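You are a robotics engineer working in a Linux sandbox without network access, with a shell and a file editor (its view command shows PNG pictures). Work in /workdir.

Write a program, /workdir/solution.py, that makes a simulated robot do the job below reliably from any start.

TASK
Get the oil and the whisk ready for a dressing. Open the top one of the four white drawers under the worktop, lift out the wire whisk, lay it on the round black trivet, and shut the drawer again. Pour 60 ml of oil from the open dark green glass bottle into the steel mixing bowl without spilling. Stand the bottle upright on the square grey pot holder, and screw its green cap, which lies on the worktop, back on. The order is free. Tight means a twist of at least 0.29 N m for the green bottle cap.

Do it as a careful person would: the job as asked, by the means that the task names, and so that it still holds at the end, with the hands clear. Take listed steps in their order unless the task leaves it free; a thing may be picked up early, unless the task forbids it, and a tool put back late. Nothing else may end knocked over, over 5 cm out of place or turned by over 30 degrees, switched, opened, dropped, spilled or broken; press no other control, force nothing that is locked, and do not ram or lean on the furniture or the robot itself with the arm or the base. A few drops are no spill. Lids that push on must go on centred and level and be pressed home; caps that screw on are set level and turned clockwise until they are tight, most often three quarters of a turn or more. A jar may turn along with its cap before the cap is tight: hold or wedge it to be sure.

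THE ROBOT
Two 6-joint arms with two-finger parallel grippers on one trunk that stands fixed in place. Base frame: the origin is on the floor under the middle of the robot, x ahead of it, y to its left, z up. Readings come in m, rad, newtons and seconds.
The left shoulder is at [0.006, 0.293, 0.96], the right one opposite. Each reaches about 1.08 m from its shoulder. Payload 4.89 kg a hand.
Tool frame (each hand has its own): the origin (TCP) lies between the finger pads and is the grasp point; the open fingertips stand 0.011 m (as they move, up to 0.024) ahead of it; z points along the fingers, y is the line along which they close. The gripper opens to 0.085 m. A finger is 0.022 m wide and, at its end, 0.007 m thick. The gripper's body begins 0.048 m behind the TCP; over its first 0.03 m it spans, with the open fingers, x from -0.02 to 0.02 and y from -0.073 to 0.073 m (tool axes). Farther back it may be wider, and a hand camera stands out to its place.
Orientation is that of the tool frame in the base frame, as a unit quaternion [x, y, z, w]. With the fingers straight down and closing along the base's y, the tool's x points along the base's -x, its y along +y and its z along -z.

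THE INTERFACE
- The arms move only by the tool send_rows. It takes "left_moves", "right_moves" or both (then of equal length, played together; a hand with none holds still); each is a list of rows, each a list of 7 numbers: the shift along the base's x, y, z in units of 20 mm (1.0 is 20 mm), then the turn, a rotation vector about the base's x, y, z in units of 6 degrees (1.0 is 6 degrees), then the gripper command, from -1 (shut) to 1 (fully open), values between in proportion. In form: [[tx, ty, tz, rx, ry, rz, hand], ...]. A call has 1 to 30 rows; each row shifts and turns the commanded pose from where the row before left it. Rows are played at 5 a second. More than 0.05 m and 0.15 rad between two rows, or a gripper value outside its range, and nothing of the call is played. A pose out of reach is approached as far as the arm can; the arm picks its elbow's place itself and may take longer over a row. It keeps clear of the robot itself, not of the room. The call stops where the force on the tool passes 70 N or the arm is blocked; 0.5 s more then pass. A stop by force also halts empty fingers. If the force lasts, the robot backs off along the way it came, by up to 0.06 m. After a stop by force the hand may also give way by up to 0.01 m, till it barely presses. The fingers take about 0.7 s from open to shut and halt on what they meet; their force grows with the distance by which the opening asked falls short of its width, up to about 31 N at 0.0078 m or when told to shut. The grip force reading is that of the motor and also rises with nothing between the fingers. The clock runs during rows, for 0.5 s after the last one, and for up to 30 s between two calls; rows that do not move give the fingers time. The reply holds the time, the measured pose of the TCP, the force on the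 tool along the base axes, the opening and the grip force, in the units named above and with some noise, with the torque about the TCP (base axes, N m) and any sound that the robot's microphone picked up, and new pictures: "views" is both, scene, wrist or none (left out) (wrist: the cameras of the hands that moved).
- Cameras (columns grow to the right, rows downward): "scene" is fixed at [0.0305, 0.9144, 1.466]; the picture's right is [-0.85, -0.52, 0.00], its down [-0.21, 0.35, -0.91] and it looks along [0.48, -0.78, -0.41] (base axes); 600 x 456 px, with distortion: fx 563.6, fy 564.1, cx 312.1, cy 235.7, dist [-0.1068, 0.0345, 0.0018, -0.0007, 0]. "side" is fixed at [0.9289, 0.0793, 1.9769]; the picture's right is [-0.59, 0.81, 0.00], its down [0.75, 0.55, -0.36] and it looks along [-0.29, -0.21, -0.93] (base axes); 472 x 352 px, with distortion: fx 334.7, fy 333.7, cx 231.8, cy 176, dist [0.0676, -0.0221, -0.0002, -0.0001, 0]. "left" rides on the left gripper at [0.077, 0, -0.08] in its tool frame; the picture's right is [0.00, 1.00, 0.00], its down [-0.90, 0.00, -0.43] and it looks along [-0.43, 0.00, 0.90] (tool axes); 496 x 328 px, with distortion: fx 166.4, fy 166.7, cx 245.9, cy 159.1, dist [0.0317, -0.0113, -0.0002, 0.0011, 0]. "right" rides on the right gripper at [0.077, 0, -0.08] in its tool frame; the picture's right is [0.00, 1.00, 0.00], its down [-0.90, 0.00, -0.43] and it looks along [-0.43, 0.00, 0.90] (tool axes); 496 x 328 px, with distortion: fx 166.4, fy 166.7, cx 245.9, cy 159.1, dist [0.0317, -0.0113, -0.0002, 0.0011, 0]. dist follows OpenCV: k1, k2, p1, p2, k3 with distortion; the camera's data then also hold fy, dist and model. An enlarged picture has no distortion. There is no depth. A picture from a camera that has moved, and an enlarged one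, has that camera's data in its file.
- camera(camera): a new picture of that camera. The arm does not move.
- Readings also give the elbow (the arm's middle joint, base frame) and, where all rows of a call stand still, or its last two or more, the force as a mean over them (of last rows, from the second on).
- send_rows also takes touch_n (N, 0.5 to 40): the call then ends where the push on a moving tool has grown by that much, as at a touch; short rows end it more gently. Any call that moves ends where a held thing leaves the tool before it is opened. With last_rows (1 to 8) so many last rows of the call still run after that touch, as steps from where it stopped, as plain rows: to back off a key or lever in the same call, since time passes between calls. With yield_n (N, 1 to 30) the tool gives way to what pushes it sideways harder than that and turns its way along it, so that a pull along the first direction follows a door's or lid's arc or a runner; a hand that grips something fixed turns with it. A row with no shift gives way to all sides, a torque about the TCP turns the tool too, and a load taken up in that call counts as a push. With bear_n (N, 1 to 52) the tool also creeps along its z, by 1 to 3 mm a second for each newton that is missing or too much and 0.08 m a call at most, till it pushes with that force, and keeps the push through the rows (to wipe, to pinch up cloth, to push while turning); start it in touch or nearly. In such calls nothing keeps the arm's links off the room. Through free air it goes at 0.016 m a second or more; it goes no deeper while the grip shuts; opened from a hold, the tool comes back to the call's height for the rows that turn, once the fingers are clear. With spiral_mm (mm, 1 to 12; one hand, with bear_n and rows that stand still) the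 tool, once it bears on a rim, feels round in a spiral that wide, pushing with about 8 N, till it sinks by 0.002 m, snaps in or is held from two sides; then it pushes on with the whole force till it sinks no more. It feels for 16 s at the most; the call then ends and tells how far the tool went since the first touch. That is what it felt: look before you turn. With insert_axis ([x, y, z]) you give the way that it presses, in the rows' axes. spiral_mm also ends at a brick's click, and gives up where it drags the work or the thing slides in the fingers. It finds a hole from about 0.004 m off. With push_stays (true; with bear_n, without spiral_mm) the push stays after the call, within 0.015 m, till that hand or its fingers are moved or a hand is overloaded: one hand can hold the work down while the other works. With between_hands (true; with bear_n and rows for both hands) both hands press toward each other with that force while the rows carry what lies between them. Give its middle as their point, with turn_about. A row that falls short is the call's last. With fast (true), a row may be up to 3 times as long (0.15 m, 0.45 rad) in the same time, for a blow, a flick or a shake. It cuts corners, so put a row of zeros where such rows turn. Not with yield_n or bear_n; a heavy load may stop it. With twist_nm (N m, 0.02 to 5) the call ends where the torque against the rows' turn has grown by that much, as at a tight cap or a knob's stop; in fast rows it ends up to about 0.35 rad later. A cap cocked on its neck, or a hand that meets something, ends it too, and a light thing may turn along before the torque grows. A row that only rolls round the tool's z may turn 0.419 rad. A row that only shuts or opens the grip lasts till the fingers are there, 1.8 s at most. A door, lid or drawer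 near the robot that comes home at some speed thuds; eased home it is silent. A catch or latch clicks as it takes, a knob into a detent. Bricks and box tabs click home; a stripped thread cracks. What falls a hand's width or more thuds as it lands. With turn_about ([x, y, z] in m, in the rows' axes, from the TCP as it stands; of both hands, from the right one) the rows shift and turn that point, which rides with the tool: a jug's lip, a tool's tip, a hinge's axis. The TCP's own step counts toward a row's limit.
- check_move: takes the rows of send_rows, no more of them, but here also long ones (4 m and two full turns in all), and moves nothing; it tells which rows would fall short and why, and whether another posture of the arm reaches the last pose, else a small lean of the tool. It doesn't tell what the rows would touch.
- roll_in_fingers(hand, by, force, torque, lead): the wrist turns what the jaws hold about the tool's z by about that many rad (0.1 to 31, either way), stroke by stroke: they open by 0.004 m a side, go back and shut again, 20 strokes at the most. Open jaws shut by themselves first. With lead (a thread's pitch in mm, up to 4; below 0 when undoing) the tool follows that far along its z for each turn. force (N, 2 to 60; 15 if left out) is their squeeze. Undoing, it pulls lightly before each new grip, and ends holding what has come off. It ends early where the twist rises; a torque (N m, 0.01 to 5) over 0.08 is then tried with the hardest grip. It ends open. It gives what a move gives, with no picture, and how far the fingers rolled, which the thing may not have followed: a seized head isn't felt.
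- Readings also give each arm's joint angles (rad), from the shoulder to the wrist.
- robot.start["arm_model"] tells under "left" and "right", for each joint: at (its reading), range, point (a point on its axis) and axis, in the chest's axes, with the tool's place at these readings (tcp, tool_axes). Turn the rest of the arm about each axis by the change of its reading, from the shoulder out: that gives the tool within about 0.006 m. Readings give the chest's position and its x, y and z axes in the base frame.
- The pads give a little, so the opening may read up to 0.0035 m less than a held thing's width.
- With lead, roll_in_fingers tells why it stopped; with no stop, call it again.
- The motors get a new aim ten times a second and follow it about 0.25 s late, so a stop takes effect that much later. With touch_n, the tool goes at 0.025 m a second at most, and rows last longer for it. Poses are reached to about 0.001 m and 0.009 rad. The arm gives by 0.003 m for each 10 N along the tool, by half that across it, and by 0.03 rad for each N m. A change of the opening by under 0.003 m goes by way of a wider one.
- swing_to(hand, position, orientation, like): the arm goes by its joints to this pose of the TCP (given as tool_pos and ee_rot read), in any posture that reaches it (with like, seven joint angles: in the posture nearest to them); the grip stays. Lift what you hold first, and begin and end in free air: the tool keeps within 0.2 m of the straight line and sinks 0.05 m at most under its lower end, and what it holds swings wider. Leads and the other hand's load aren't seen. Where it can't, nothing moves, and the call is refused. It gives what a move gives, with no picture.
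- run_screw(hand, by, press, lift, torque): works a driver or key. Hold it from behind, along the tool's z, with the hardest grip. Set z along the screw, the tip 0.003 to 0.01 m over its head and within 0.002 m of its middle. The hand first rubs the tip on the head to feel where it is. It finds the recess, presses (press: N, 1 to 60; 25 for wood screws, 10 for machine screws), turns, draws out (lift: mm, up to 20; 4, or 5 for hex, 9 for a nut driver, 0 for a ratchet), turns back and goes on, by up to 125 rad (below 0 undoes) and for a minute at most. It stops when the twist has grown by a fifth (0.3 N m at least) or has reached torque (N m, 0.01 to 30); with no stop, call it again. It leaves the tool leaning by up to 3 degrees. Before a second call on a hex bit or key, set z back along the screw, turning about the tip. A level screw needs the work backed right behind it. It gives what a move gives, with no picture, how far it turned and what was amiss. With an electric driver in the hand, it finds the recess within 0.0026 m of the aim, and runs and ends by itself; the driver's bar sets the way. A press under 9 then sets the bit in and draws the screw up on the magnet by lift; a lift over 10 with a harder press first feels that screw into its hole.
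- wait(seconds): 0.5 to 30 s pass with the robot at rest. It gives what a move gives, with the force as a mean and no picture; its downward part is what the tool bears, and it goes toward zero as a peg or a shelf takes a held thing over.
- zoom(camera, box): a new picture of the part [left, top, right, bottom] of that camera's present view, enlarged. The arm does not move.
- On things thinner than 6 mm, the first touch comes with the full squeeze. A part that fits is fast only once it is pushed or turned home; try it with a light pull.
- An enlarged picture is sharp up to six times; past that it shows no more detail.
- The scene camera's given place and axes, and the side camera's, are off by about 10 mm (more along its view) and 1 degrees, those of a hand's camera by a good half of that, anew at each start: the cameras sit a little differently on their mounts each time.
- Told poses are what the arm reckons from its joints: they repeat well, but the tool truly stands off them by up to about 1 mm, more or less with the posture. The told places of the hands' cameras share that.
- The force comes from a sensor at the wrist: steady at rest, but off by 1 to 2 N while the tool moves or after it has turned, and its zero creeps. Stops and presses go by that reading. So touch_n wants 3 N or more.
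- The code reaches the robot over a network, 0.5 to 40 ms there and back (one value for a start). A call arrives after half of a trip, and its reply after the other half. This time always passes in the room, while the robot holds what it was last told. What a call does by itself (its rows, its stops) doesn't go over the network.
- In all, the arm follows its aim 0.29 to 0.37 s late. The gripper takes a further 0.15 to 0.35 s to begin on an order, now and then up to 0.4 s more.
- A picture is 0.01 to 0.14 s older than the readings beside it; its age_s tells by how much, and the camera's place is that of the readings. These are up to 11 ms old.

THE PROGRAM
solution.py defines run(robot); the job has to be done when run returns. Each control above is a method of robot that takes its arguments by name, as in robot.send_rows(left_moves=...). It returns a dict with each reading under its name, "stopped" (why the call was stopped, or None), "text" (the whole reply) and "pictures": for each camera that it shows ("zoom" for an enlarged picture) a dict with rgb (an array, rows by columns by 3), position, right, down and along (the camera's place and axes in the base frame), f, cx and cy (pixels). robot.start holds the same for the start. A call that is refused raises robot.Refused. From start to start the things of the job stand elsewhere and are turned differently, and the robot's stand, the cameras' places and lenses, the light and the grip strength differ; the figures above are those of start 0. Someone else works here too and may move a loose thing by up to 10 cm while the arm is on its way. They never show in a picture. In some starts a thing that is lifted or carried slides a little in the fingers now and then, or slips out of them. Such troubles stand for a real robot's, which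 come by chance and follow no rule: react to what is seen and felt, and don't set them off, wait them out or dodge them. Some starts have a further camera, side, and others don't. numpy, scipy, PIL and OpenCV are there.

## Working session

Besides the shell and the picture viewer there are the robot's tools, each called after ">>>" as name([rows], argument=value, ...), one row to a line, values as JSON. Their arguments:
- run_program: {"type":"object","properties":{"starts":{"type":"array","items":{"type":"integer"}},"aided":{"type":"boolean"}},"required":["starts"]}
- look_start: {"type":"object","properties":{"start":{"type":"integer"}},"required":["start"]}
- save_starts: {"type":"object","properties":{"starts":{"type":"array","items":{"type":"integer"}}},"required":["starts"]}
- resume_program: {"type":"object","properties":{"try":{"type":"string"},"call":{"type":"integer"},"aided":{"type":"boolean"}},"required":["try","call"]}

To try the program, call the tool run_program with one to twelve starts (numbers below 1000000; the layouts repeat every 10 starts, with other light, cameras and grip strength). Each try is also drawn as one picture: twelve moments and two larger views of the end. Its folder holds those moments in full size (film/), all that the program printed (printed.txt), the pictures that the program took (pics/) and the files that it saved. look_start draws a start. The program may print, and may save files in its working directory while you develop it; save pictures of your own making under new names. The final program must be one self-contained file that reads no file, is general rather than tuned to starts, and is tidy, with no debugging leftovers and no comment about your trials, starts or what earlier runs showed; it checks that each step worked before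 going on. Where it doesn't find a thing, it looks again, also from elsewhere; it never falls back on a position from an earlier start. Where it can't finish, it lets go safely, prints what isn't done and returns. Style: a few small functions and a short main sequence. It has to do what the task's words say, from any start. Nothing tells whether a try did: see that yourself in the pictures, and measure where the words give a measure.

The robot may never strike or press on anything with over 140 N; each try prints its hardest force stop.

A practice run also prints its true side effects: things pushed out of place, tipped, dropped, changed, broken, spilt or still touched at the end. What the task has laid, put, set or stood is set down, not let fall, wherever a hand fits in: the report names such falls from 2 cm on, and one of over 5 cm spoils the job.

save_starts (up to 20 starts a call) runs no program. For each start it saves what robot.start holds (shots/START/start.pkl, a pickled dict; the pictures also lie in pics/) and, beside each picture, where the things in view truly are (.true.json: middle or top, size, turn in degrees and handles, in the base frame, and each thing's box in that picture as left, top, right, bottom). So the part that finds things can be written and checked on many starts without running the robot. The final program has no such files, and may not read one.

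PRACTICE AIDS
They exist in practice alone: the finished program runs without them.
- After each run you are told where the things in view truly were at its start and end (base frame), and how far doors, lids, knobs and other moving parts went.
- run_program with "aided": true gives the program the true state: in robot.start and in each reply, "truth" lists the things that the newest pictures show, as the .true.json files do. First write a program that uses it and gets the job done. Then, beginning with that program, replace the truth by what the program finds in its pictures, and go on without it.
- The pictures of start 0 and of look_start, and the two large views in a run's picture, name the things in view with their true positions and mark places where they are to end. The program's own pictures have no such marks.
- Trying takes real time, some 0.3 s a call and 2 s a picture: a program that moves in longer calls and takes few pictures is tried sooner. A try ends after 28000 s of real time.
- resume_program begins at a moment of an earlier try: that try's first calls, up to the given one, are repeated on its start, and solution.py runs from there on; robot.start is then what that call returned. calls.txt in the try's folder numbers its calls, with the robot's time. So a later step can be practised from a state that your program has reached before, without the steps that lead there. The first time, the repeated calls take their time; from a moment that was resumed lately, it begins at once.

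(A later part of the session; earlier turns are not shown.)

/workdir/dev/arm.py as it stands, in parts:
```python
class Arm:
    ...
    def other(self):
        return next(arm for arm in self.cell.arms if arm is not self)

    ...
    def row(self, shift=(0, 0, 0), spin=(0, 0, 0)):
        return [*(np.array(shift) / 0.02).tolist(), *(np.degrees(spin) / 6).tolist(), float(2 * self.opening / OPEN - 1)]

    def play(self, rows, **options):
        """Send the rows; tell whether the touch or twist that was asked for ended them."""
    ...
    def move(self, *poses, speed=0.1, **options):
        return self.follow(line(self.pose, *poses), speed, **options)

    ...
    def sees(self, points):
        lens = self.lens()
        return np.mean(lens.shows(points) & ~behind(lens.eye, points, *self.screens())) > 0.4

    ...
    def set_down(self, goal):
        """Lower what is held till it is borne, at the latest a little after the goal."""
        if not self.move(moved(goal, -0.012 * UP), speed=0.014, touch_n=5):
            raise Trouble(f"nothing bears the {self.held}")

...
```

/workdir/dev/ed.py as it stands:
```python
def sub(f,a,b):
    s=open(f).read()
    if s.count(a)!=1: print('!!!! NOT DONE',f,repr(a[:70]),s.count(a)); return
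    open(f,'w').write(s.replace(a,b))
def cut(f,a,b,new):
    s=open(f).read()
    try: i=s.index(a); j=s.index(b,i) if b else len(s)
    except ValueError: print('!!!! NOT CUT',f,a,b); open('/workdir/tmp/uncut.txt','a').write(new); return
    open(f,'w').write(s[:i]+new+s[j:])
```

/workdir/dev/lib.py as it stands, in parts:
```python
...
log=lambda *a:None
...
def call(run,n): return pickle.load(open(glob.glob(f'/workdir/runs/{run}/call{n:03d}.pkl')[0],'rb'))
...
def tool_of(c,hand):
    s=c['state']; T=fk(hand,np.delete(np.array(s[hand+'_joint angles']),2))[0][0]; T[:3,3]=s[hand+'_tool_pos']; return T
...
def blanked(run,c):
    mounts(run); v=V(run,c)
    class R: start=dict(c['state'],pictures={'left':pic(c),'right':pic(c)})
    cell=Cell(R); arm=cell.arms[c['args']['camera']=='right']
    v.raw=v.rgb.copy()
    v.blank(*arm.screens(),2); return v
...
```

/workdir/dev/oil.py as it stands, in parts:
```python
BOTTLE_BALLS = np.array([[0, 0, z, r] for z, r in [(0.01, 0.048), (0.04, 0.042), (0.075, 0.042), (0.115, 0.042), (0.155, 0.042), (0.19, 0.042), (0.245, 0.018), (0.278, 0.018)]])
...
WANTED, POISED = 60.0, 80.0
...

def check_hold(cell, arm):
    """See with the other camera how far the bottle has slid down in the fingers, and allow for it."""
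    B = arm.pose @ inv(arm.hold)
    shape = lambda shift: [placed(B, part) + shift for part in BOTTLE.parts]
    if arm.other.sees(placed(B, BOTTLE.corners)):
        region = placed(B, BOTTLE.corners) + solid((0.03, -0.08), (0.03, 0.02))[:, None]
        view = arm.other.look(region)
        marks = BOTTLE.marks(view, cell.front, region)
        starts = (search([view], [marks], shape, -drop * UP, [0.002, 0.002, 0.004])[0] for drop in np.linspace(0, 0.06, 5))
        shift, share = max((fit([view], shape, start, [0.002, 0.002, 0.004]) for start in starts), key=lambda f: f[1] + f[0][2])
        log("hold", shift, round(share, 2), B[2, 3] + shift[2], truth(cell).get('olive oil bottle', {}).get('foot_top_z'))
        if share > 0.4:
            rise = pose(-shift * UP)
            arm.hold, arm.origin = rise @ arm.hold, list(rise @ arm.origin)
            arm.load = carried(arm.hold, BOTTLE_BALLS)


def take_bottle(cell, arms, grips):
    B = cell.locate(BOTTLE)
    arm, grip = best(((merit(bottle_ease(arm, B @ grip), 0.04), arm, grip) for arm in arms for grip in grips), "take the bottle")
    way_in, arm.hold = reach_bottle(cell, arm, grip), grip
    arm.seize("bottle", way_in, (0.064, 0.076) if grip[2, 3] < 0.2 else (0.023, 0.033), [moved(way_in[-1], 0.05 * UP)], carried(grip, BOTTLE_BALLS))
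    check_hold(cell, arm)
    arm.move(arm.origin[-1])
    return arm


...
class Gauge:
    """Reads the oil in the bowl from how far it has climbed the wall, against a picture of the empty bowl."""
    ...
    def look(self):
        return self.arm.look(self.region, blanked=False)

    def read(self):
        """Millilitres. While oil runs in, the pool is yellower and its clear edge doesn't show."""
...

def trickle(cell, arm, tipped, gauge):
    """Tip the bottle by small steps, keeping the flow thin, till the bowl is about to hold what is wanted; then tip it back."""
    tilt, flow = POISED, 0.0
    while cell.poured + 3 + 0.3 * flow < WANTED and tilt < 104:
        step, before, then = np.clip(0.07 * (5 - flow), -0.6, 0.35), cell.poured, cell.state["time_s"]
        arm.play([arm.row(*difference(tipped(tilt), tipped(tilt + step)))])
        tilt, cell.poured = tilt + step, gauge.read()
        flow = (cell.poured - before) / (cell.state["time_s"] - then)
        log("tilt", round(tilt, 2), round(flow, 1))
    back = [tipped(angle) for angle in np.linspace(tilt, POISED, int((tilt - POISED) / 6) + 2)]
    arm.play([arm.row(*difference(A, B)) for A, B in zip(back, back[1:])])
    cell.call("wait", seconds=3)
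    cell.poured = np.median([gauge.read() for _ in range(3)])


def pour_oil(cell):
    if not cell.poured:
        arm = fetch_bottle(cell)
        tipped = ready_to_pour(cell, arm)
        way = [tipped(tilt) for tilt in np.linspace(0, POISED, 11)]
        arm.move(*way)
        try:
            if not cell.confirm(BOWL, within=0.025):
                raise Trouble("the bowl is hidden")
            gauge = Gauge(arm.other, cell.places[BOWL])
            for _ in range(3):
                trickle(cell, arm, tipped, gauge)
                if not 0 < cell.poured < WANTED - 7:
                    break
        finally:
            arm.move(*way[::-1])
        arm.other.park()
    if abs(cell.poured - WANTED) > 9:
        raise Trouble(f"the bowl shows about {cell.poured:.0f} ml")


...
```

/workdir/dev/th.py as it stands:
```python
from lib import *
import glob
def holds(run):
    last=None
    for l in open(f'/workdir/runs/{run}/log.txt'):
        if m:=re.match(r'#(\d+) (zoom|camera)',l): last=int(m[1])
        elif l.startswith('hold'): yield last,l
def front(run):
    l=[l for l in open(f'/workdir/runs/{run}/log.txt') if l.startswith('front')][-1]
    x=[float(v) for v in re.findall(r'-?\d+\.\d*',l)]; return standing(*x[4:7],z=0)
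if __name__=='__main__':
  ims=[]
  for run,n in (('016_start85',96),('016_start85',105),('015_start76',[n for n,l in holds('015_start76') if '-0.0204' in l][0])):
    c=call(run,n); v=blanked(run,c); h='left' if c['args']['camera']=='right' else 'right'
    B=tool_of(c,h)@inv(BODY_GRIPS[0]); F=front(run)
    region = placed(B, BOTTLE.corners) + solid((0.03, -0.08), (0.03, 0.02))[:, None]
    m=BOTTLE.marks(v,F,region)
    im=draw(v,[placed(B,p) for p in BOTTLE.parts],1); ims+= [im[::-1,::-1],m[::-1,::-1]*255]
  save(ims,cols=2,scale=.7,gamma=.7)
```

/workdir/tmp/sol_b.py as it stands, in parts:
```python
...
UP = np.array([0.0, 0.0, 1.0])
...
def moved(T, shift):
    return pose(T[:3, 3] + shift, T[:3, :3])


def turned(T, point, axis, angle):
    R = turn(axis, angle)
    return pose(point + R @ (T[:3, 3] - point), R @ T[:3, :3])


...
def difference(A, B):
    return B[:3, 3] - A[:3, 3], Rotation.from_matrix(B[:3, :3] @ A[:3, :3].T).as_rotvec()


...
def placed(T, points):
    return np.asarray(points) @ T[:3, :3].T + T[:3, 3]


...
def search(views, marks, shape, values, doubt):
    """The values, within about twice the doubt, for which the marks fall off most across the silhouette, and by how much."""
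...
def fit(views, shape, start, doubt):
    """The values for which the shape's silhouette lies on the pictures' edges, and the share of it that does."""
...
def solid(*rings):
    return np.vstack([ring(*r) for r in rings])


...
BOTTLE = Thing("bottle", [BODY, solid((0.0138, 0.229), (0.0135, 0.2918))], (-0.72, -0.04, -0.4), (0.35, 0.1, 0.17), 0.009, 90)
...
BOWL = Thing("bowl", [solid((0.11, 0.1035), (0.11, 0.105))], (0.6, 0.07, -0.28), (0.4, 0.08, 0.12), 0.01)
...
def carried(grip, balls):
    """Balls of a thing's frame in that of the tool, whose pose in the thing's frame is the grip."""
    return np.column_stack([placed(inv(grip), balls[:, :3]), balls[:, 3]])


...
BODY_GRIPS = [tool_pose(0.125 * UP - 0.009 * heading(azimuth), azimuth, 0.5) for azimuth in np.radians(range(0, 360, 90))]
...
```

View /workdir/tmp/a.png

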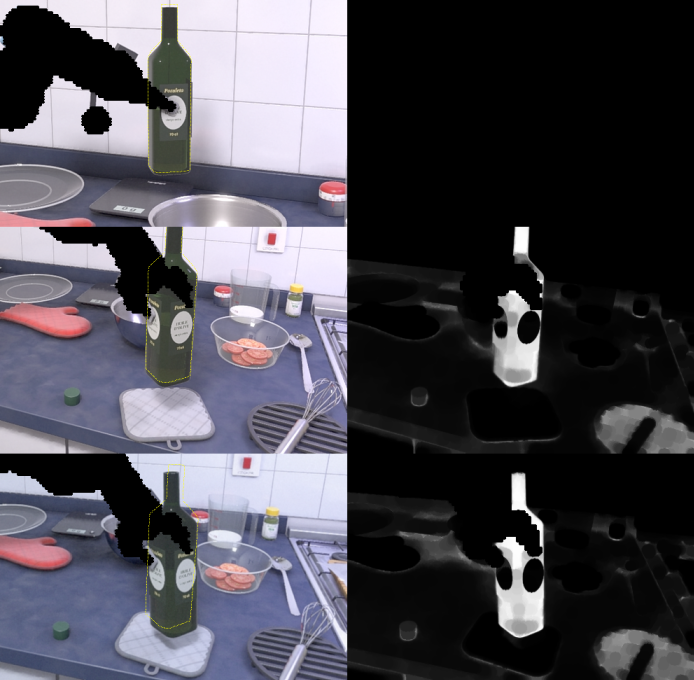

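```bash
cd /workdir/dev; cat > t.py <<'E'
from th import *
import time
def hold_fit(view,T,B):
    slid = lambda x: moved(turned(B, T[:3, 3], T[:3, 1], x[3]), x[:3])
    shape = lambda x: [placed(slid(x), part) for part in BOTTLE.parts]
    doubt=[0.003,0.003,0.006,0.08]
    starts = [search([view], [-np.log(view.rgb[...,2]+10)], shape, [0,0,-drop,0], doubt) for drop in np.linspace(-0.02, 0.06, 5)]
    st=max(starts,key=itemgetter(1))
    x, share = fit([view], shape, st[0], doubt)
    return x,share,st[1]
out=[]
for d in sorted(glob.glob('/workdir/runs/01[4-6]*/log.txt'))[int(sys.argv[1])::2]:
    run=d.split('/')[-2]
    for n,l in list(holds(run))[:4]:
        c=call(run,n); v=blanked(run,c); h='left' if c['args']['camera']=='right' else 'right'
        T=tool_of(c,h)
        if c['state'][h+'_width']<0.06: continue
        B=T@inv(BODY_GRIPS[0]); t=time.time()
        x,share,s=hold_fit(v,T,B)
        tr=l.strip().split('[')[-1].split(',')[0] if run<'015' else ''
        print(run,n,(x*[1000,1000,1000,57.3]).round(1),round(share,2),round(s,2),(round((float(tr)-B[2,3])*1000) if tr and ',' in l else ''),round(time.time()-t,1))
E
python3 t.py 0 > ../tmp/h0.txt & python3 t.py 1 > ../tmp/h1.txt; wait; sort ../tmp/h0.txt ../tmp/h1.txt | sed 's/  */ /g; s/_start/_/' | paste - - 
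```

```text
014_44 100 [ 3.8 0.9 4.1 -0.1] 0.8 0.88 0 0.2	014_44 195 [ 3.2 -0.7 0.6 0. ] 0.89 0.66 0 0.2
014_44 96 [ 3.1 1.8 0.8 -0.6] 0.89 0.68 0 0.2	014_45 190 [ 2.3 -0.3 -8.5 -1.9] 0.92 0.64 -8 0.2
014_45 95 [ 1.7 11.3 -6.6 -0.5] 0.84 0.6 -1 0.2	014_45 99 [-0.9 -4.8 0. 0.3] 0.8 0.78 0 0.2
014_50 186 [ 0.1 2. -2.6 -0.3] 0.9 0.84 -2 0.2	014_50 91 [ 7.4 -2.1 -8.6 -0. ] 0.84 0.74 -1 0.2
014_50 95 [-1.5 3.7 -1.5 -0.3] 0.88 0.85 -1 0.2	014_51 215 [ 2.2 -2.9 -6.7 -9.8] 0.87 0.74 -9 0.2
014_51 94 [ 1.1 3.5 -1.2 0.1] 0.84 0.59 -1 0.2	014_51 98 [ 0.4 -1. 0.7 0.1] 0.78 0.82 -1 0.2
014_53 189 [ 9. 9.1 -17.9 7.7] 0.77 0.74 -1 0.1	014_53 90 [-0.5 2.9 -2. -0.1] 0.97 0.71 -1 0.2
014_53 95 [-0.2 -2.4 0.9 -0.1] 0.78 0.88 -1 0.2	014_56 192 [ 1.2 -3.8 -1.1 -6.7] 0.91 0.74 -5 0.2
014_56 91 [-0.8 -2.9 1.8 1.3] 0.84 0.54 0 0.1	014_56 95 [ 3.4 -1. 2.3 0.8] 0.83 0.78 -1 0.2
014_57 194 [ 1. -0.8 -1.8 -0.2] 0.92 0.81 -1 0.2	014_57 91 [ 3.8 0.9 -2.6 -1.2] 0.6 0.55 -1 0.2
014_57 95 [ 1.2 -0.2 -1.9 -0.2] 0.81 0.72 -1 0.2	014_58 109 [ 7.9 3.4 -4.3 0.3] 0.96 0.77 -1 0.2
014_58 114 [ 8.3 3. -6.7 -0.5] 0.8 0.57 0 0.2	014_58 130 [ 2.1 -2.5 -3.2 0.7] 0.87 0.81 -1 0.2
014_58 134 [-0.2 -0.5 -0.5 1. ] 0.95 0.84 -2 0.2	014_62 105 [ 3.7 0.8 -2.3 0.2] 0.85 0.66 0 0.2
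014_62 109 [ 2.8 -0.8 -0.2 1. ] 0.82 0.79 0 0.2	014_62 204 [-0.3 -3.5 -1.4 -0.4] 0.8 0.52 -1 0.2
014_64 100 [2.2 4.2 1.6 0.3] 0.71 0.7 -1 0.2	014_64 191 [-3.2 -0.3 1.5 2.6] 0.73 0.63 0 0.2
014_64 96 [ 1.9 2.4 0.3 -0.4] 0.79 0.66 -1 0.2	014_65 189 [-0.8 -1.8 -0.9 -0.1] 0.81 0.71 0 0.2
014_65 92 [-0.2 -0.6 -1.5 0.4] 0.93 0.7 -1 0.1	014_65 96 [-1. -2. -0.6 -0. ] 0.88 0.77 -1 0.2
014_69 188 [ 0.2 -0.4 -13.3 -0.6] 0.99 0.66 -15 0.1	014_69 91 [ 1.1 -0.9 1. -0.4] 0.98 0.62 0 0.1
014_69 95 [-0. -3.2 2.7 -0.6] 0.84 0.92 -1 0.2	015_70 192 [ 4.4 -0.6 -1.1 -0.3] 0.94 0.84 0.2
015_70 92 [11.3 -2.7 -7.1 -0.4] 0.92 0.76 0.2	015_70 97 [ 0.6 3.6 1.1 -0.3] 0.82 0.87 0.2
015_72 111 [ 1.9 2.8 0.4 -0.3] 0.73 0.64 0.2	015_72 115 [-1.1 0.2 1.9 0.3] 0.87 0.76 0.1
015_72 212 [0.2 0.7 0.2 0.3] 0.82 0.51 0.1	015_73 250 [ 0.8 -0.1 -0.3 -0.4] 0.93 0.74 0.2
015_73 88 [-0.9 1.3 -0.3 -0.3] 0.91 0.77 0.2	015_73 92 [ 0.4 0. -0.1 -0.5] 0.94 0.91 0.2
015_74 193 [ 0.9 0.4 -7.4 -0.2] 0.89 0.7 0.1	015_74 90 [ 1.1 0.2 -0.6 -0.4] 0.92 0.7 0.2
015_74 94 [-0.4 -3.2 -5.1 -0.7] 0.81 0.89 0.2	015_75 191 [ 1.3 0.9 -1.1 -0.3] 0.84 0.72 0.2
015_75 92 [ 1. 8. -4.9 -0.6] 0.87 0.66 0.1	015_76 108 [ 0.4 8.9 -5.5 -0.1] 0.85 0.48 0.1
015_76 112 [ 1.8 1.3 -0.3 -0. ] 0.84 0.76 0.2	015_76 223 [ 1.2 -3.7 -14.9 -6.1] 0.9 0.68 0.2
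015_77 192 [ 0.2 -0. 0.6 0. ] 0.79 0.68 0.3	015_77 91 [ 4.2 3.1 0.2 -1.7] 0.65 0.58 0.2
015_77 95 [ 0.8 2.1 1. -0.1] 0.96 0.73 0.2	015_78 101 [-1.8 -0.8 0.1 0.4] 0.85 0.63 0.1
015_78 118 [ 1.7 -1.6 -3.2 0.4] 0.88 0.83 0.1	015_78 122 [-0.7 0.9 -0.5 0.3] 0.91 0.83 0.1
015_78 96 [-4.2 -2.4 2.1 -0. ] 0.91 0.87 0.1	015_79 190 [-3.5 -0.8 -3.1 0.5] 0.98 0.61 0.1
015_79 91 [-2.2 2.8 -3.5 1.2] 0.59 0.56 0.2	015_79 95 [-0.2 3.4 -2.1 0. ] 0.9 0.88 0.2
016_71 107 [-1.2 1.7 0.9 0.2] 0.89 0.63 0.1	016_71 111 [ 2.6 6.1 0.5 -0. ] 0.79 0.74 0.1
016_71 204 [ 0.2 -1.5 -2.1 0.6] 0.86 0.72 0.1	016_80 183 [ 0.6 -1.7 -1.3 0. ] 0.89 0.86 0.2
016_80 91 [ 9.8 -6.6 -8.5 0.2] 0.97 0.78 0.2	016_80 96 [-1.6 0.4 0.4 0.1] 0.86 0.87 0.2
016_81 196 [ 0.3 -2.4 -11.3 -0.4] 0.83 0.71 0.2	016_81 93 [-0.4 -0.8 -2.6 0.1] 0.87 0.66 0.1
016_81 97 [ 1.9 2.4 -3.8 0.4] 0.94 0.82 0.1	016_82 122 [ 4.9 0.9 -1.4 0.1] 0.8 0.67 0.2
016_82 126 [ 1. -1.7 0.7 0.8] 0.84 0.77 0.2	016_82 217 [-0.7 -3.8 -1.3 0.3] 0.84 0.54 0.2
016_83 185 [ 1.2 0.2 -1.9 -0.3] 0.92 0.73 0.1	016_83 90 [ 0.7 3.2 -3. -0.3] 0.91 0.74 0.2
016_83 94 [-0.2 -2.9 -0. -0. ] 0.78 0.85 0.1	016_84 111 [ 0. 5. -0.7 -0.9] 0.93 0.73 0.2
016_84 115 [-1.6 -1.4 3. -0.2] 0.89 0.84 0.2	016_84 212 [ 1.7 3.6 -0.5 -0.6] 0.89 0.71 0.2
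016_85 105 [-1.1 -2.2 -7.1 0.5] 0.84 0.71 0.2	016_85 117 [-2. -2.5 -6.6 0.6] 0.89 0.67 0.1
016_85 92 [ 1. 8. -3.9 -0.3] 0.85 0.66 0.1	016_85 96 [ 0.7 2. -4.1 0.4] 0.86 0.79 0.2
016_86 194 [ -7.1 -10.4 -6.5 2. ] 0.93 0.65 0.1	016_86 93 [-0. 2.7 -8.2 7. ] 0.76 0.72 0.1
016_86 97 [ 4.8 -2.1 -1. 0.2] 0.79 0.78 0.2	016_87 187 [ 3.2 1.2 -0.6 0.4] 0.94 0.83 0.2
016_87 86 [ 3.4 2.5 -1.1 -0.2] 0.73 0.52 0.1	016_87 90 [ 2.7 1.5 -0.4 -0.1] 0.97 0.73 0.1
016_88 111 [13.2 -8.2 -5.6 8.2] 0.88 0.83 0.1	016_88 115 [-0.3 1.4 -0.1 0.3] 0.95 0.88 0.1
016_88 212 [ 3.6 -2.4 -9.5 -1.3] 0.91 0.83 0.2	016_89 216 [ 0.6 0.1 -0.6 -0.4] 0.99 0.62 0.2
016_89 221 [-0.8 -2.4 0.4 0.3] 0.98 0.7 0.1	016_89 91 [ 1. -1.4 0.3 0.1] 0.99 0.56 0.2
016_89 95 [ 0.3 -4. 1.9 -0.1] 0.8 0.92 0.2	016_92 108 [ 0.7 1.2 -2.2 -0.2] 0.81 0.67 0.1
016_92 112 [-0.6 0.4 -0.1 0.4] 0.84 0.76 0.1	016_92 211 [-0.6 -1.7 -6. -0.1] 0.84 0.59 0.1
```

```bash
cd /workdir/dev; python3 - <<'E'
from ed import *
sub('t.py','''    doubt=[0.003,0.003,0.006,0.08]
    starts = [search([view], [-np.log(view.rgb[...,2]+10)], shape, [0,0,-drop,0], doubt) for drop in np.linspace(-0.02, 0.06, 5)]
    st=max(starts,key=itemgetter(1))
''','''    doubt=[0.002,0.002,0.005,0.02]
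    starts = [search([view], [-np.log(view.rgb[...,2]+10)], shape, [0,0,-drop,lean], doubt) for drop,lean in product(np.linspace(-0.02, 0.06, 5),np.linspace(-0.16,0.16,5))]
    st=max(starts,key=lambda s:s[1]-0.4*abs(s[0][3]))
''')
sub('t.py',"        print(run,n","        if abs(x[2])>0.006 or abs(x[3])>0.035 or share<0.65 or s<0.5: print(run,n")
E
python3 t.py 0 > ../tmp/h0.txt & python3 t.py 1 > ../tmp/h1.txt; wait; sort ../tmp/h0.txt ../tmp/h1.txt | sed 's/  */ /g; s/_start/_/' | paste - - 
```

```text
014_45 190 [ 2.5 -0.2 -8.5 -1.9] 0.92 0.64 -8 0.6	014_51 215 [ 2.3 -2.9 -6.7 -9.8] 0.87 0.74 -9 0.6
014_53 189 [ 6.5 5.7 -15.1 7.8] 0.77 0.71 -1 0.5	014_56 192 [ 1.2 -3.8 -1.1 -6.7] 0.91 0.73 -5 0.6
014_57 91 [ 3.4 0.5 -2.4 -1.1] 0.62 0.54 -1 0.7	014_58 114 [ 7.6 2.3 -6.3 -0.3] 0.85 0.55 0 0.7
014_64 191 [-2.6 0.9 1.3 2.6] 0.75 0.62 0 0.5	014_69 188 [ 0.4 0.2 -13.6 -0.7] 0.98 0.67 -15 0.5
015_74 193 [ 1.1 0.7 -7.6 -0.3] 0.91 0.7 0.6	015_76 223 [ 1.3 -3.6 -15. -6.1] 0.9 0.68 0.7
015_77 91 [ 4.1 2.9 0.3 -1.7] 0.64 0.57 0.7	016_80 91 [ 8.2 -5.8 -7.5 0.3] 0.96 0.77 0.7
016_81 196 [ 0.5 -2.1 -11.5 -0.4] 0.83 0.7 0.6	016_85 105 [-0.8 -1.7 -7.4 0.4] 0.83 0.7 0.6
016_85 117 [-1.5 -1.9 -6.9 0.6] 0.85 0.67 0.5	016_86 194 [-4.3 -7.4 -9.3 1.9] 0.88 0.64 0.5
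016_86 93 [ 0.5 5.6 -7.3 3. ] 0.79 0.67 0.5	016_88 111 [10.8 -6.5 -5.3 5.7] 0.9 0.81 0.5
016_88 212 [ 3.6 -2.5 -9.5 -1.3] 0.91 0.82 0.6	016_92 211 [ 0.9 -0.6 -6.8 0.3] 0.83 0.61 0.5
```

```bash
cd /workdir/dev; cat pl; ./pl 016_start89 016_start80 016_start83 016_start87 015_start73 015_start77
```

```text
#!/usr/bin/env python3
import sys
for run in sys.argv[1:]:
    out=[];t0=None
    for l in open(f'/workdir/runs/{run}/log.txt'):
        w=l.split()
        if not w: continue
        if w[0]=='zero': out.append(f'n{w[1]} c{float(w[2]):.2f}')
        if w[0]=='oil':
            if float(w[3])>0 and t0 is None: t0=float(w[1])
            if t0: out.append(f'|{float(w[1])-t0:.0f}s {w[2]}mm {float(w[3]):.0f}')
        if w[0]=='tilt' and t0: out.append(f'@{float(w[1]):.1f}')
    print(run,' '.join(out))
016_start89 n100 c0.82 |0s 1.6mm 15 @89.8 |1s 3.1mm 30 @89.2 |2s 3.4mm 33 @88.6 |3s 3.3mm 32 @88.8 |4s 3.4mm 33 @89.1 |5s 3.5mm 34 @89.4 |6s 4.2mm 40 @89.7 |7s 4.4mm 42 @89.5 |8s 5.0mm 48 @89.7 |9s 5.2mm 50 @89.6 |10s 5.3mm 51 @89.8 |10s 5.4mm 52 @90.1 |11s 5.7mm 55 @90.4 |12s 6.5mm 62 @90.5 |17s 7.2mm 69 |17s 7.2mm 69 |17s 7.3mm 70
016_start80 n106 c0.80 |0s 2.7mm 26 @89.5 |1s 3.9mm 37 @89.0 |2s 4.0mm 38 @88.6 |3s 4.3mm 41 @88.9 |4s 4.7mm 45 @89.1 |5s 5.0mm 48 @89.1 |6s 5.0mm 48 @89.3 |7s 5.3mm 51 @89.6 |9s 6.1mm 59 @89.8 |14s 6.5mm 62 |14s 6.5mm 62 |14s 6.5mm 62
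016_start83 n146 c0.72 |0s 1.6mm 15 @89.5 |1s 3.5mm 34 @88.8 |2s 4.0mm 38 @88.2 |3s 4.4mm 42 @88.2 |3s 4.5mm 43 @88.3 |4s 4.5mm 43 @88.5 |5s 4.7mm 45 @88.9 |6s 5.2mm 50 @89.1 |7s 5.6mm 54 @89.0 |8s 5.7mm 55 @89.1 |9s 5.9mm 57 @89.3 |13s 6.3mm 60 |13s 6.3mm 60 |13s 6.3mm 60
016_start87 n94 c0.80 |0s 1.6mm 15 @89.5 |1s 1.7mm 16 @88.8 |2s 2.7mm 26 @89.1 |2s 3.2mm 31 @88.7 |3s 3.4mm 33 @88.7 |4s 3.5mm 34 @88.8 |5s 3.8mm 36 @89.1 |6s 4.2mm 40 @89.2 |7s 4.6mm 44 @89.3 |8s 4.9mm 47 @89.3 |8s 5.2mm 50 @89.4 |9s 5.4mm 52 @89.5 |10s 5.6mm 54 @89.7 |11s 6.0mm 58 @89.9 |16s 6.6mm 63 |16s 6.6mm 63 |16s 6.6mm 63
015_start73 n111 c0.77 |0s 1.6mm 15 @89.5 |1s 2.0mm 19 @88.8 |2s 2.3mm 22 @89.0 |3s 2.6mm 25 @89.1 |4s 3.7mm 36 @89.2 |5s 3.5mm 34 @88.7 |6s 3.4mm 33 @89.1 |6s 3.6mm 35 @89.4 |7s 4.9mm 47 @89.6 |8s 4.6mm 44 @89.0 |9s 4.9mm 47 @89.4 |10s 5.7mm 55 @89.5 |15s 5.4mm 52 |15s 5.4mm 52 |15s 5.4mm 52 |16s 5.4mm 52 @80.3 |16s 5.4mm 52 @80.7 |17s 5.4mm 52 @81.0 |18s 5.4mm 52 @81.4 |19s 5.4mm 52 @81.8 |20s 5.4mm 52 @82.1 |21s 5.4mm 52 @82.5 |22s 5.4mm 52 @82.8 |23s 5.4mm 52 @83.2 |24s 5.4mm 52 @83.5 |24s 5.4mm 52 @83.8 |25s 5.4mm 52 @84.2 |26s 5.4mm 52 @84.5 |27s 5.4mm 52 @84.9 |28s 5.4mm 52 @85.2 |29s 5.4mm 52 @85.6 |30s 5.4mm 52 @86.0 |31s 5.4mm 52 @86.3 |32s 5.4mm 52 @86.7 |32s 5.4mm 52 @87.0 |33s 5.4mm 52 @87.3 |34s 5.4mm 52 @87.7 |35s 5.4mm 52 @88.0 |36s 5.4mm 52 @88.4 |37s 5.4mm 52 @88.8 |38s 5.4mm 52 @89.1 |39s 5.4mm 52 @89.5 |40s 5.6mm 54 @89.8 |40s 5.6mm 54 @90.0 |41s 6.6mm 63 @90.3 |46s 6.4mm 61 |46s 6.4mm 61 |46s 6.4mm 61
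015_start77 n95 c0.79 |0s 1.6mm 15 @89.5 |1s 1.6mm 15 @88.8 |2s 2.1mm 20 @89.2 |3s 3.0mm 29 @89.2 |4s 3.5mm 34 @88.9 |5s 3.7mm 36 @88.9 |6s 4.5mm 43 @89.1 |7s 4.8mm 46 @88.9 |8s 4.9mm 47 @89.0 |8s 5.1mm 49 @89.3 |10s 5.5mm 53 @89.5 |10s 5.8mm 56 @89.6 |11s 5.9mm 57 @89.7 |12s 6.3mm 60 @90.0 |17s 6.8mm 65 |17s 6.8mm 65 |17s 6.8mm 65
```

```bash
cd /workdir/runs; for d in 01[2-6]*/; do grep "^oil" $d/log.txt | tail -3 | awk '{print $4}' | sort -n | sed -n 2p; done | sort -n | tr '\n' ' '
```

```text
53.5 54.7 55.7 55.7 56.3 56.3 56.6 56.6 57.6 58.6 58.6 58.6 59.5 59.5 59.5 60.2 60.2 60.2 60.5 60.5 60.5 60.5 60.5 60.5 61.4 61.4 61.4 61.4 62.1 62.4 62.4 62.4 62.4 62.4 63.1 63.4 64.3 64.3 65.3 69.1 74.3 76.3 77.4 
```

```bash
cd /workdir/dev; python3 - <<'E'
from ed import *
cut('oil.py','def check_hold','def take_bottle','''def check_hold(arm):
    """See with the other camera how the bottle has slid and swung between the fingers, and allow for it."""
    G, doubt = arm.pose, [0.002, 0.002, 0.005, 0.02]
    B = G @ inv(arm.hold)
    slid = lambda x, y, z, lean: moved(turned(B, G[:3, 3], G[:3, 1], lean), [x, y, z])
    shape = lambda values: [placed(slid(*values), part) for part in BOTTLE.parts]
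    if arm.other.sees(placed(B, BOTTLE.corners)):
        view = arm.other.look(placed(B, BOTTLE.corners) + solid((0.03, -0.08), (0.03, 0.03))[:, None])
        guesses = product([0], [0], np.linspace(-0.06, 0.02, 5), np.linspace(-0.16, 0.16, 5))
        start, clarity = max((search([view], [-np.log(view.rgb[..., 2] + 10)], shape, guess, doubt) for guess in guesses), key=lambda s: s[1] - 0.4 * abs(s[0][3]))
        values, share = fit([view], shape, start, doubt)
        log("hold", values, round(share, 2), round(clarity, 2))
        if min(clarity, share) > 0.45:
            hold = inv(slid(0, 0, *values[2:] * (np.abs(values[2:]) > [0.008, 0.06]))) @ G
            arm.hold, arm.origin, arm.load = hold, list(arm.origin @ inv(arm.hold) @ hold), carried(hold, BOTTLE_BALLS)


''')
s=open('oil.py').read().replace('check_hold(cell, arm)','check_hold(arm)'); open('oil.py','w').write(s)
cut('oil.py','def trickle','def pour_oil','''def trickle(cell, arm, tipped, gauge, tilt):
    """Tip the bottle on from a tilt by small steps, thinning the flow as the bowl nears what is wanted, then back; give the last tilt."""
    tip = lambda *angles: arm.play([arm.row(*difference(tipped(a), tipped(b))) for a, b in zip(angles, angles[1:])])
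    tip(*np.linspace(POISED, tilt, 8))
    flow = 0.0
    while cell.poured + 2.5 + 0.3 * flow < WANTED and tilt < 104:
        before, then = cell.poured, cell.state["time_s"]
        step = np.clip(0.07 * (np.clip((WANTED - before) / 5, 2, 5) - flow), -0.6, 0.35)
        tip(tilt, tilt + step)
        tilt, cell.poured = tilt + step, gauge.read()
        flow = (cell.poured - before) / (cell.state["time_s"] - then)
        log("tilt", round(tilt, 2), round(flow, 1))
    tip(*np.linspace(tilt, POISED, int(abs(tilt - POISED) / 6) + 2))
    cell.call("wait", seconds=3)
    cell.poured = np.median([gauge.read() for _ in range(3)])
    return tilt


''')
sub('oil.py','''            gauge = Gauge(arm.other, cell.places[BOWL])
            for _ in range(3):
                trickle(cell, arm, tipped, gauge)
                if not 0 < cell.poured < WANTED - 7:''','''            gauge, tilt = Gauge(arm.other, cell.places[BOWL]), POISED
            for _ in range(3):
                tilt = trickle(cell, arm, tipped, gauge, tilt) - 1.5
                if not 0 < cell.poured < WANTED - 5:''')
sub('arm.py','''        """Lower what is held till it is borne, at the latest a little after the goal."""
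        if not self.move(moved(goal, -0.012 * UP), speed=0.014, touch_n=5):''','''        """Lower what is held towards the goal, and past it if need be, till it is borne."""
        if not self.move(goal, moved(goal, -0.05 * UP), speed=0.014, touch_n=5):''')
E
grep -n "check_hold" mock2.py; grep -n "no clear" ../tmp/mocks2000.txt | cut -c1-300; cat mocks plans; cat mock2.py
```

```text
46:S['check_hold']=lambda *a:None
50:moved pot holder 0.1 0.07|cap_bottle: the left arm finds no clear way|stand_bottle: the right arm finds no clear way|Not done: cap screwed tight, bottle on the pot holder|2045 sim 194 cpu 92|
#!/bin/bash
cd /workdir/dev; export OMP_NUM_THREADS=1; seq $1 $2 | xargs -P2 -I{} sh -c 'python3 mock2.py {} 2>&1 | grep -v "^ *[~^]*$" | uniq | tail -8 | cut -c1-200 | tr "\n" "|" | sed "s/$/\n/"'
#!/bin/bash
for i in $@; do echo -n "$i: "; grep "^plan" ../tmp/m$i/log.txt | sed 's/plan //; s/np.float64//g; s/\(\.[0-9][0-9][0-9]\)[0-9]*/\1/g; s/the //g; s/[][(),\x27]//g; s/ on pot holder//; s/ on trivet//' | tr '\n' '|'; echo; done
"""kinematic run of solution.py with perception stubbed"""
import sys,os,time,numpy as np
from mock import *
os.makedirs(f'/workdir/tmp/m{sys.argv[1]}',exist_ok=True); os.chdir(f'/workdir/tmp/m{sys.argv[1]}')
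S={}; exec(compile(open('/workdir/solution.py').read(),'/workdir/solution.py','exec'),S)
NAMES={'bottle':'olive oil bottle','cap':'green bottle cap','bowl':'steel mixing bowl','pot holder':'pot holder','trivet':'trivet'}
i=int(sys.argv[1]); S['MOCK']=True
class M(Mock):
    def send_rows(self,**a):
        if 'twist_nm' in a and getattr(self,'tw',0)>12: a={k:v[:2] if 'moves' in k else v for k,v in a.items()}
        r=Mock.send_rows(self,**a); self.tw=getattr(self,'tw',0)+('twist_nm' in a); r['stopped']='as was asked' if a.get('touch_n',10)!=10 or 'twist_nm' in a and self.tw>13 else None
        for h in ('left','right'):
            if h+'_moves' in a:
                g=(a[h+'_moves'][-1][6]+1)/2*.085
                if g>0: self.s[h+'_width']=g
                r[h+'_width']=self.s[h+'_width']
        return r
R=M(S,i%10)
import lib
T=lib.TR(lib.calls(f'005_start{10+i%10}')); out=T['top worktop drawer']['now']; F=lib.true_front(R.T); F5=lib.true_front(T)
W0=F@S['pose']([out,0,0])@np.linalg.inv(F5)@lib.true_pose(T['whisk'])
rng=np.random.default_rng(i)
if i>=1000:
    rad={'bottle':.05,'cap':.02,'bowl':.11,'pot holder':.1,'trivet':.095}
    box={'bottle':(.05,.23,.26,.52),'cap':(.078,.078,.257,.257),'bowl':(.33,.5,.12,.21),'pot holder':(.08,.14,.03,.14),'trivet':(.1,.17,-.2,-.08)}
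    while True:
        X={n:np.array([rng.uniform(*b[:2]),rng.uniform(*b[2:])]) for n,b in box.items()}
        if all(np.linalg.norm(X[a]-X[b])>rad[a]+rad[b] for a in X for b in X if a<b): break
    for n in X: R.T[NAMES[n]]=dict(centre=S['placed'](F,[*X[n],0]),yaw=rng.uniform(0,360) if n=='bottle' else R.T[NAMES[n]]['yaw'],foot_top_z=[.87])
    while True:
        W=S['standing'](rng.uniform(.1,.4),rng.uniform(-.13,.13),rng.uniform(0,7),W0[2,3]); p=S['placed'](W,S['WHISK_BALLS'][:,:3]); r=S['WHISK_BALLS'][:,3]
        if (p[:,0]-r).min()>.065 and (p[:,0]+r).max()<.54 and (np.abs(p[:,1])+r).max()<.205: break
    W0=F@W; S['log']('plan layout',*[n[:3]+str(X[n].round(2)) for n in X],W[:2,3].round(2),round(np.degrees(S['yaw_of'](W))))
def locate(cell,thing,scouts,trust=0):
    P=cell.places.get(thing)
    if P is None:
        P=lib.true_pose(R.T[NAMES[thing.name]])
        if (10<=i<1000 or i>=2000) and thing.name==list(NAMES)[(i//10-1)%5]:
            rad={'bottle':.045,'cap':.017,'bowl':.11,'pot holder':.09,'trivet':.09}
            for _ in range(1000):
                Q=S['moved'](P,S['heading'](rng.uniform(0,7))*rng.uniform(.05,.1)); a,u=(np.linalg.inv(F)@Q)[:2,3]
                if a>.0135+rad[thing.name] and u>-.26+rad[thing.name] and all(np.linalg.norm(Q[:2,3]-R.T[NAMES[n]]['centre'][:2])>rad[n]+rad[thing.name] for n in rad if n!=thing.name): P=Q; print('moved',thing.name,round(a,2),round(u,2)); break
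    cell.put(thing,P); return True
S['Cell'].seek=locate
S['Arm'].look=lambda *a,**k:None
S['check_hold']=lambda *a:None
S['whisk_on_trivet']=lambda *a:True
S['see_cap_and_mouth']=lambda cell,arm:((arm.pose@np.linalg.inv(arm.hold))[:3,3],0,cell.places[S['BOTTLE']][:3,3]+[0,0,.292])
class Gauge:
    def __init__(s,*a): s.v=-70
    def read(s): s.v+=4; return min(max(s.v,0),60)
S['Gauge']=Gauge
S['find_whisk']=lambda *a:None
def calibrate(arm): arm.go(S['mirrored'](arm.hand, S['tool_pose']([0.42, -0.3, 1.38], .3,.87)))
S['calibrate']=calibrate; S['find_counter']=lambda c:F
seize=S['Arm'].seize
def sz(self,name,way_in,widths,*a):
    g=self.grip
    def grip(o): R.s[self.hand+'_width']=np.mean(widths); return g(o)
    self.grip=grip
    try: seize(self,name,way_in,widths,*a)
    finally: del self.grip
S['Arm'].seize=sz
init=S['Cell'].__init__
def ini(self,r): init(self,r); S['CELL']=self
S['Cell'].__init__=ini
S['find_whisk']=lambda v,F_,floor: (.8,S['moved'](W0,-S['CELL'].drawn*F[:3,0])) if floor[0,0,2]<.8 else (0,None)
exec(open('/workdir/dev/stubs.py').read()) if os.path.exists('/workdir/dev/stubs.py') else None
t=time.time(); S['run'](R); print(i,'sim',round(R.s['time_s']),'cpu',round(time.time()-t))
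```

```bash
cd /workdir/dev; ./mk; ./mocks 2045 2045; grep -v "^#" ../tmp/m2045/log.txt | grep -v "^tilt" | cut -c1-150 | head -50; grep -B6 -m1 "TROUBLE" ../tmp/m2045/log.txt | cut -c1-150
```

```text
moved pot holder 0.1 0.07|cap_bottle: the left arm finds no clear way|stand_bottle: the right arm finds no clear way|Not done: cap screwed tight, bottle on the pot holder|2045 sim 201 cpu 55|
plan layout bot[0.21 0.39] cap[0.08 0.26] bow[0.49 0.13] pot[0.1  0.12] tri[ 0.13 -0.12] [ 0.29 -0.01] -171
===== survey
===== open_drawer
plan move the drawer 0.0062 ['right', 0.036]
===== move_whisk
plan take the whisk 0.0155 ['left', np.float64(0.044)]
plan lay the whisk on the trivet 0.0008 []
===== shut_drawer
plan move the drawer 0.0062 ['right', 0.036]
===== pour_oil
plan take the bottle 0.0313 ['left']
plan watch 0.73 48
===== cap_bottle
plan stand the bottle on the pot holder 0.0001 []
TROUBLE the left arm finds no clear way
===== cap_bottle
plan stand the bottle on the pot holder 0.0001 []
TROUBLE the left arm finds no clear way
===== cap_bottle
plan stand the bottle on the pot holder 0.0001 []
TROUBLE the left arm finds no clear way
===== cap_bottle
plan stand the bottle on the pot holder 0.0001 []
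TROUBLE the left arm finds no clear way
===== cap_bottle
plan stand the bottle on the pot holder 0.0001 []
TROUBLE the left arm finds no clear way
===== stand_bottle
plan take the bottle 0.037 ['right']
plan stand the bottle on the pot holder 0.0001 []
TROUBLE the right arm finds no clear way
===== stand_bottle
plan stand the bottle on the pot holder 0.0001 []
TROUBLE the right arm finds no clear way
===== stand_bottle
plan stand the bottle on the pot holder 0.0001 []
TROUBLE the right arm finds no clear way
===== stand_bottle
plan stand the bottle on the pot holder 0.0001 []
TROUBLE the right arm finds no clear way
===== stand_bottle
plan stand the bottle on the pot holder 0.0001 []
TROUBLE the right arm finds no clear way
#79 137.9 send l 1 [0.814  0.3716 1.0326] [0.0, 0.0, 0.0] [0.0, 0.0, 0.0] 0.07  
#80 137.9 wait l 0 [0.814  0.3716 1.0326] [0.0, 0.0, 0.0] [0.0, 0.0, 0.0] 0.07  
#81 143.4 send l 25 [0.8162 0.3727 1.131 ] [0.0, 0.0, 0.0] [0.0, 0.0, 0.0] 0.07  
#82 146.9 send r 15 [ 0.42 -0.3   1.36] [0.0, 0.0, 0.0] [0.0, 0.0, 0.0] 0.085  
===== cap_bottle
plan stand the bottle on the pot holder 0.0001 []
TROUBLE the left arm finds no clear way
```

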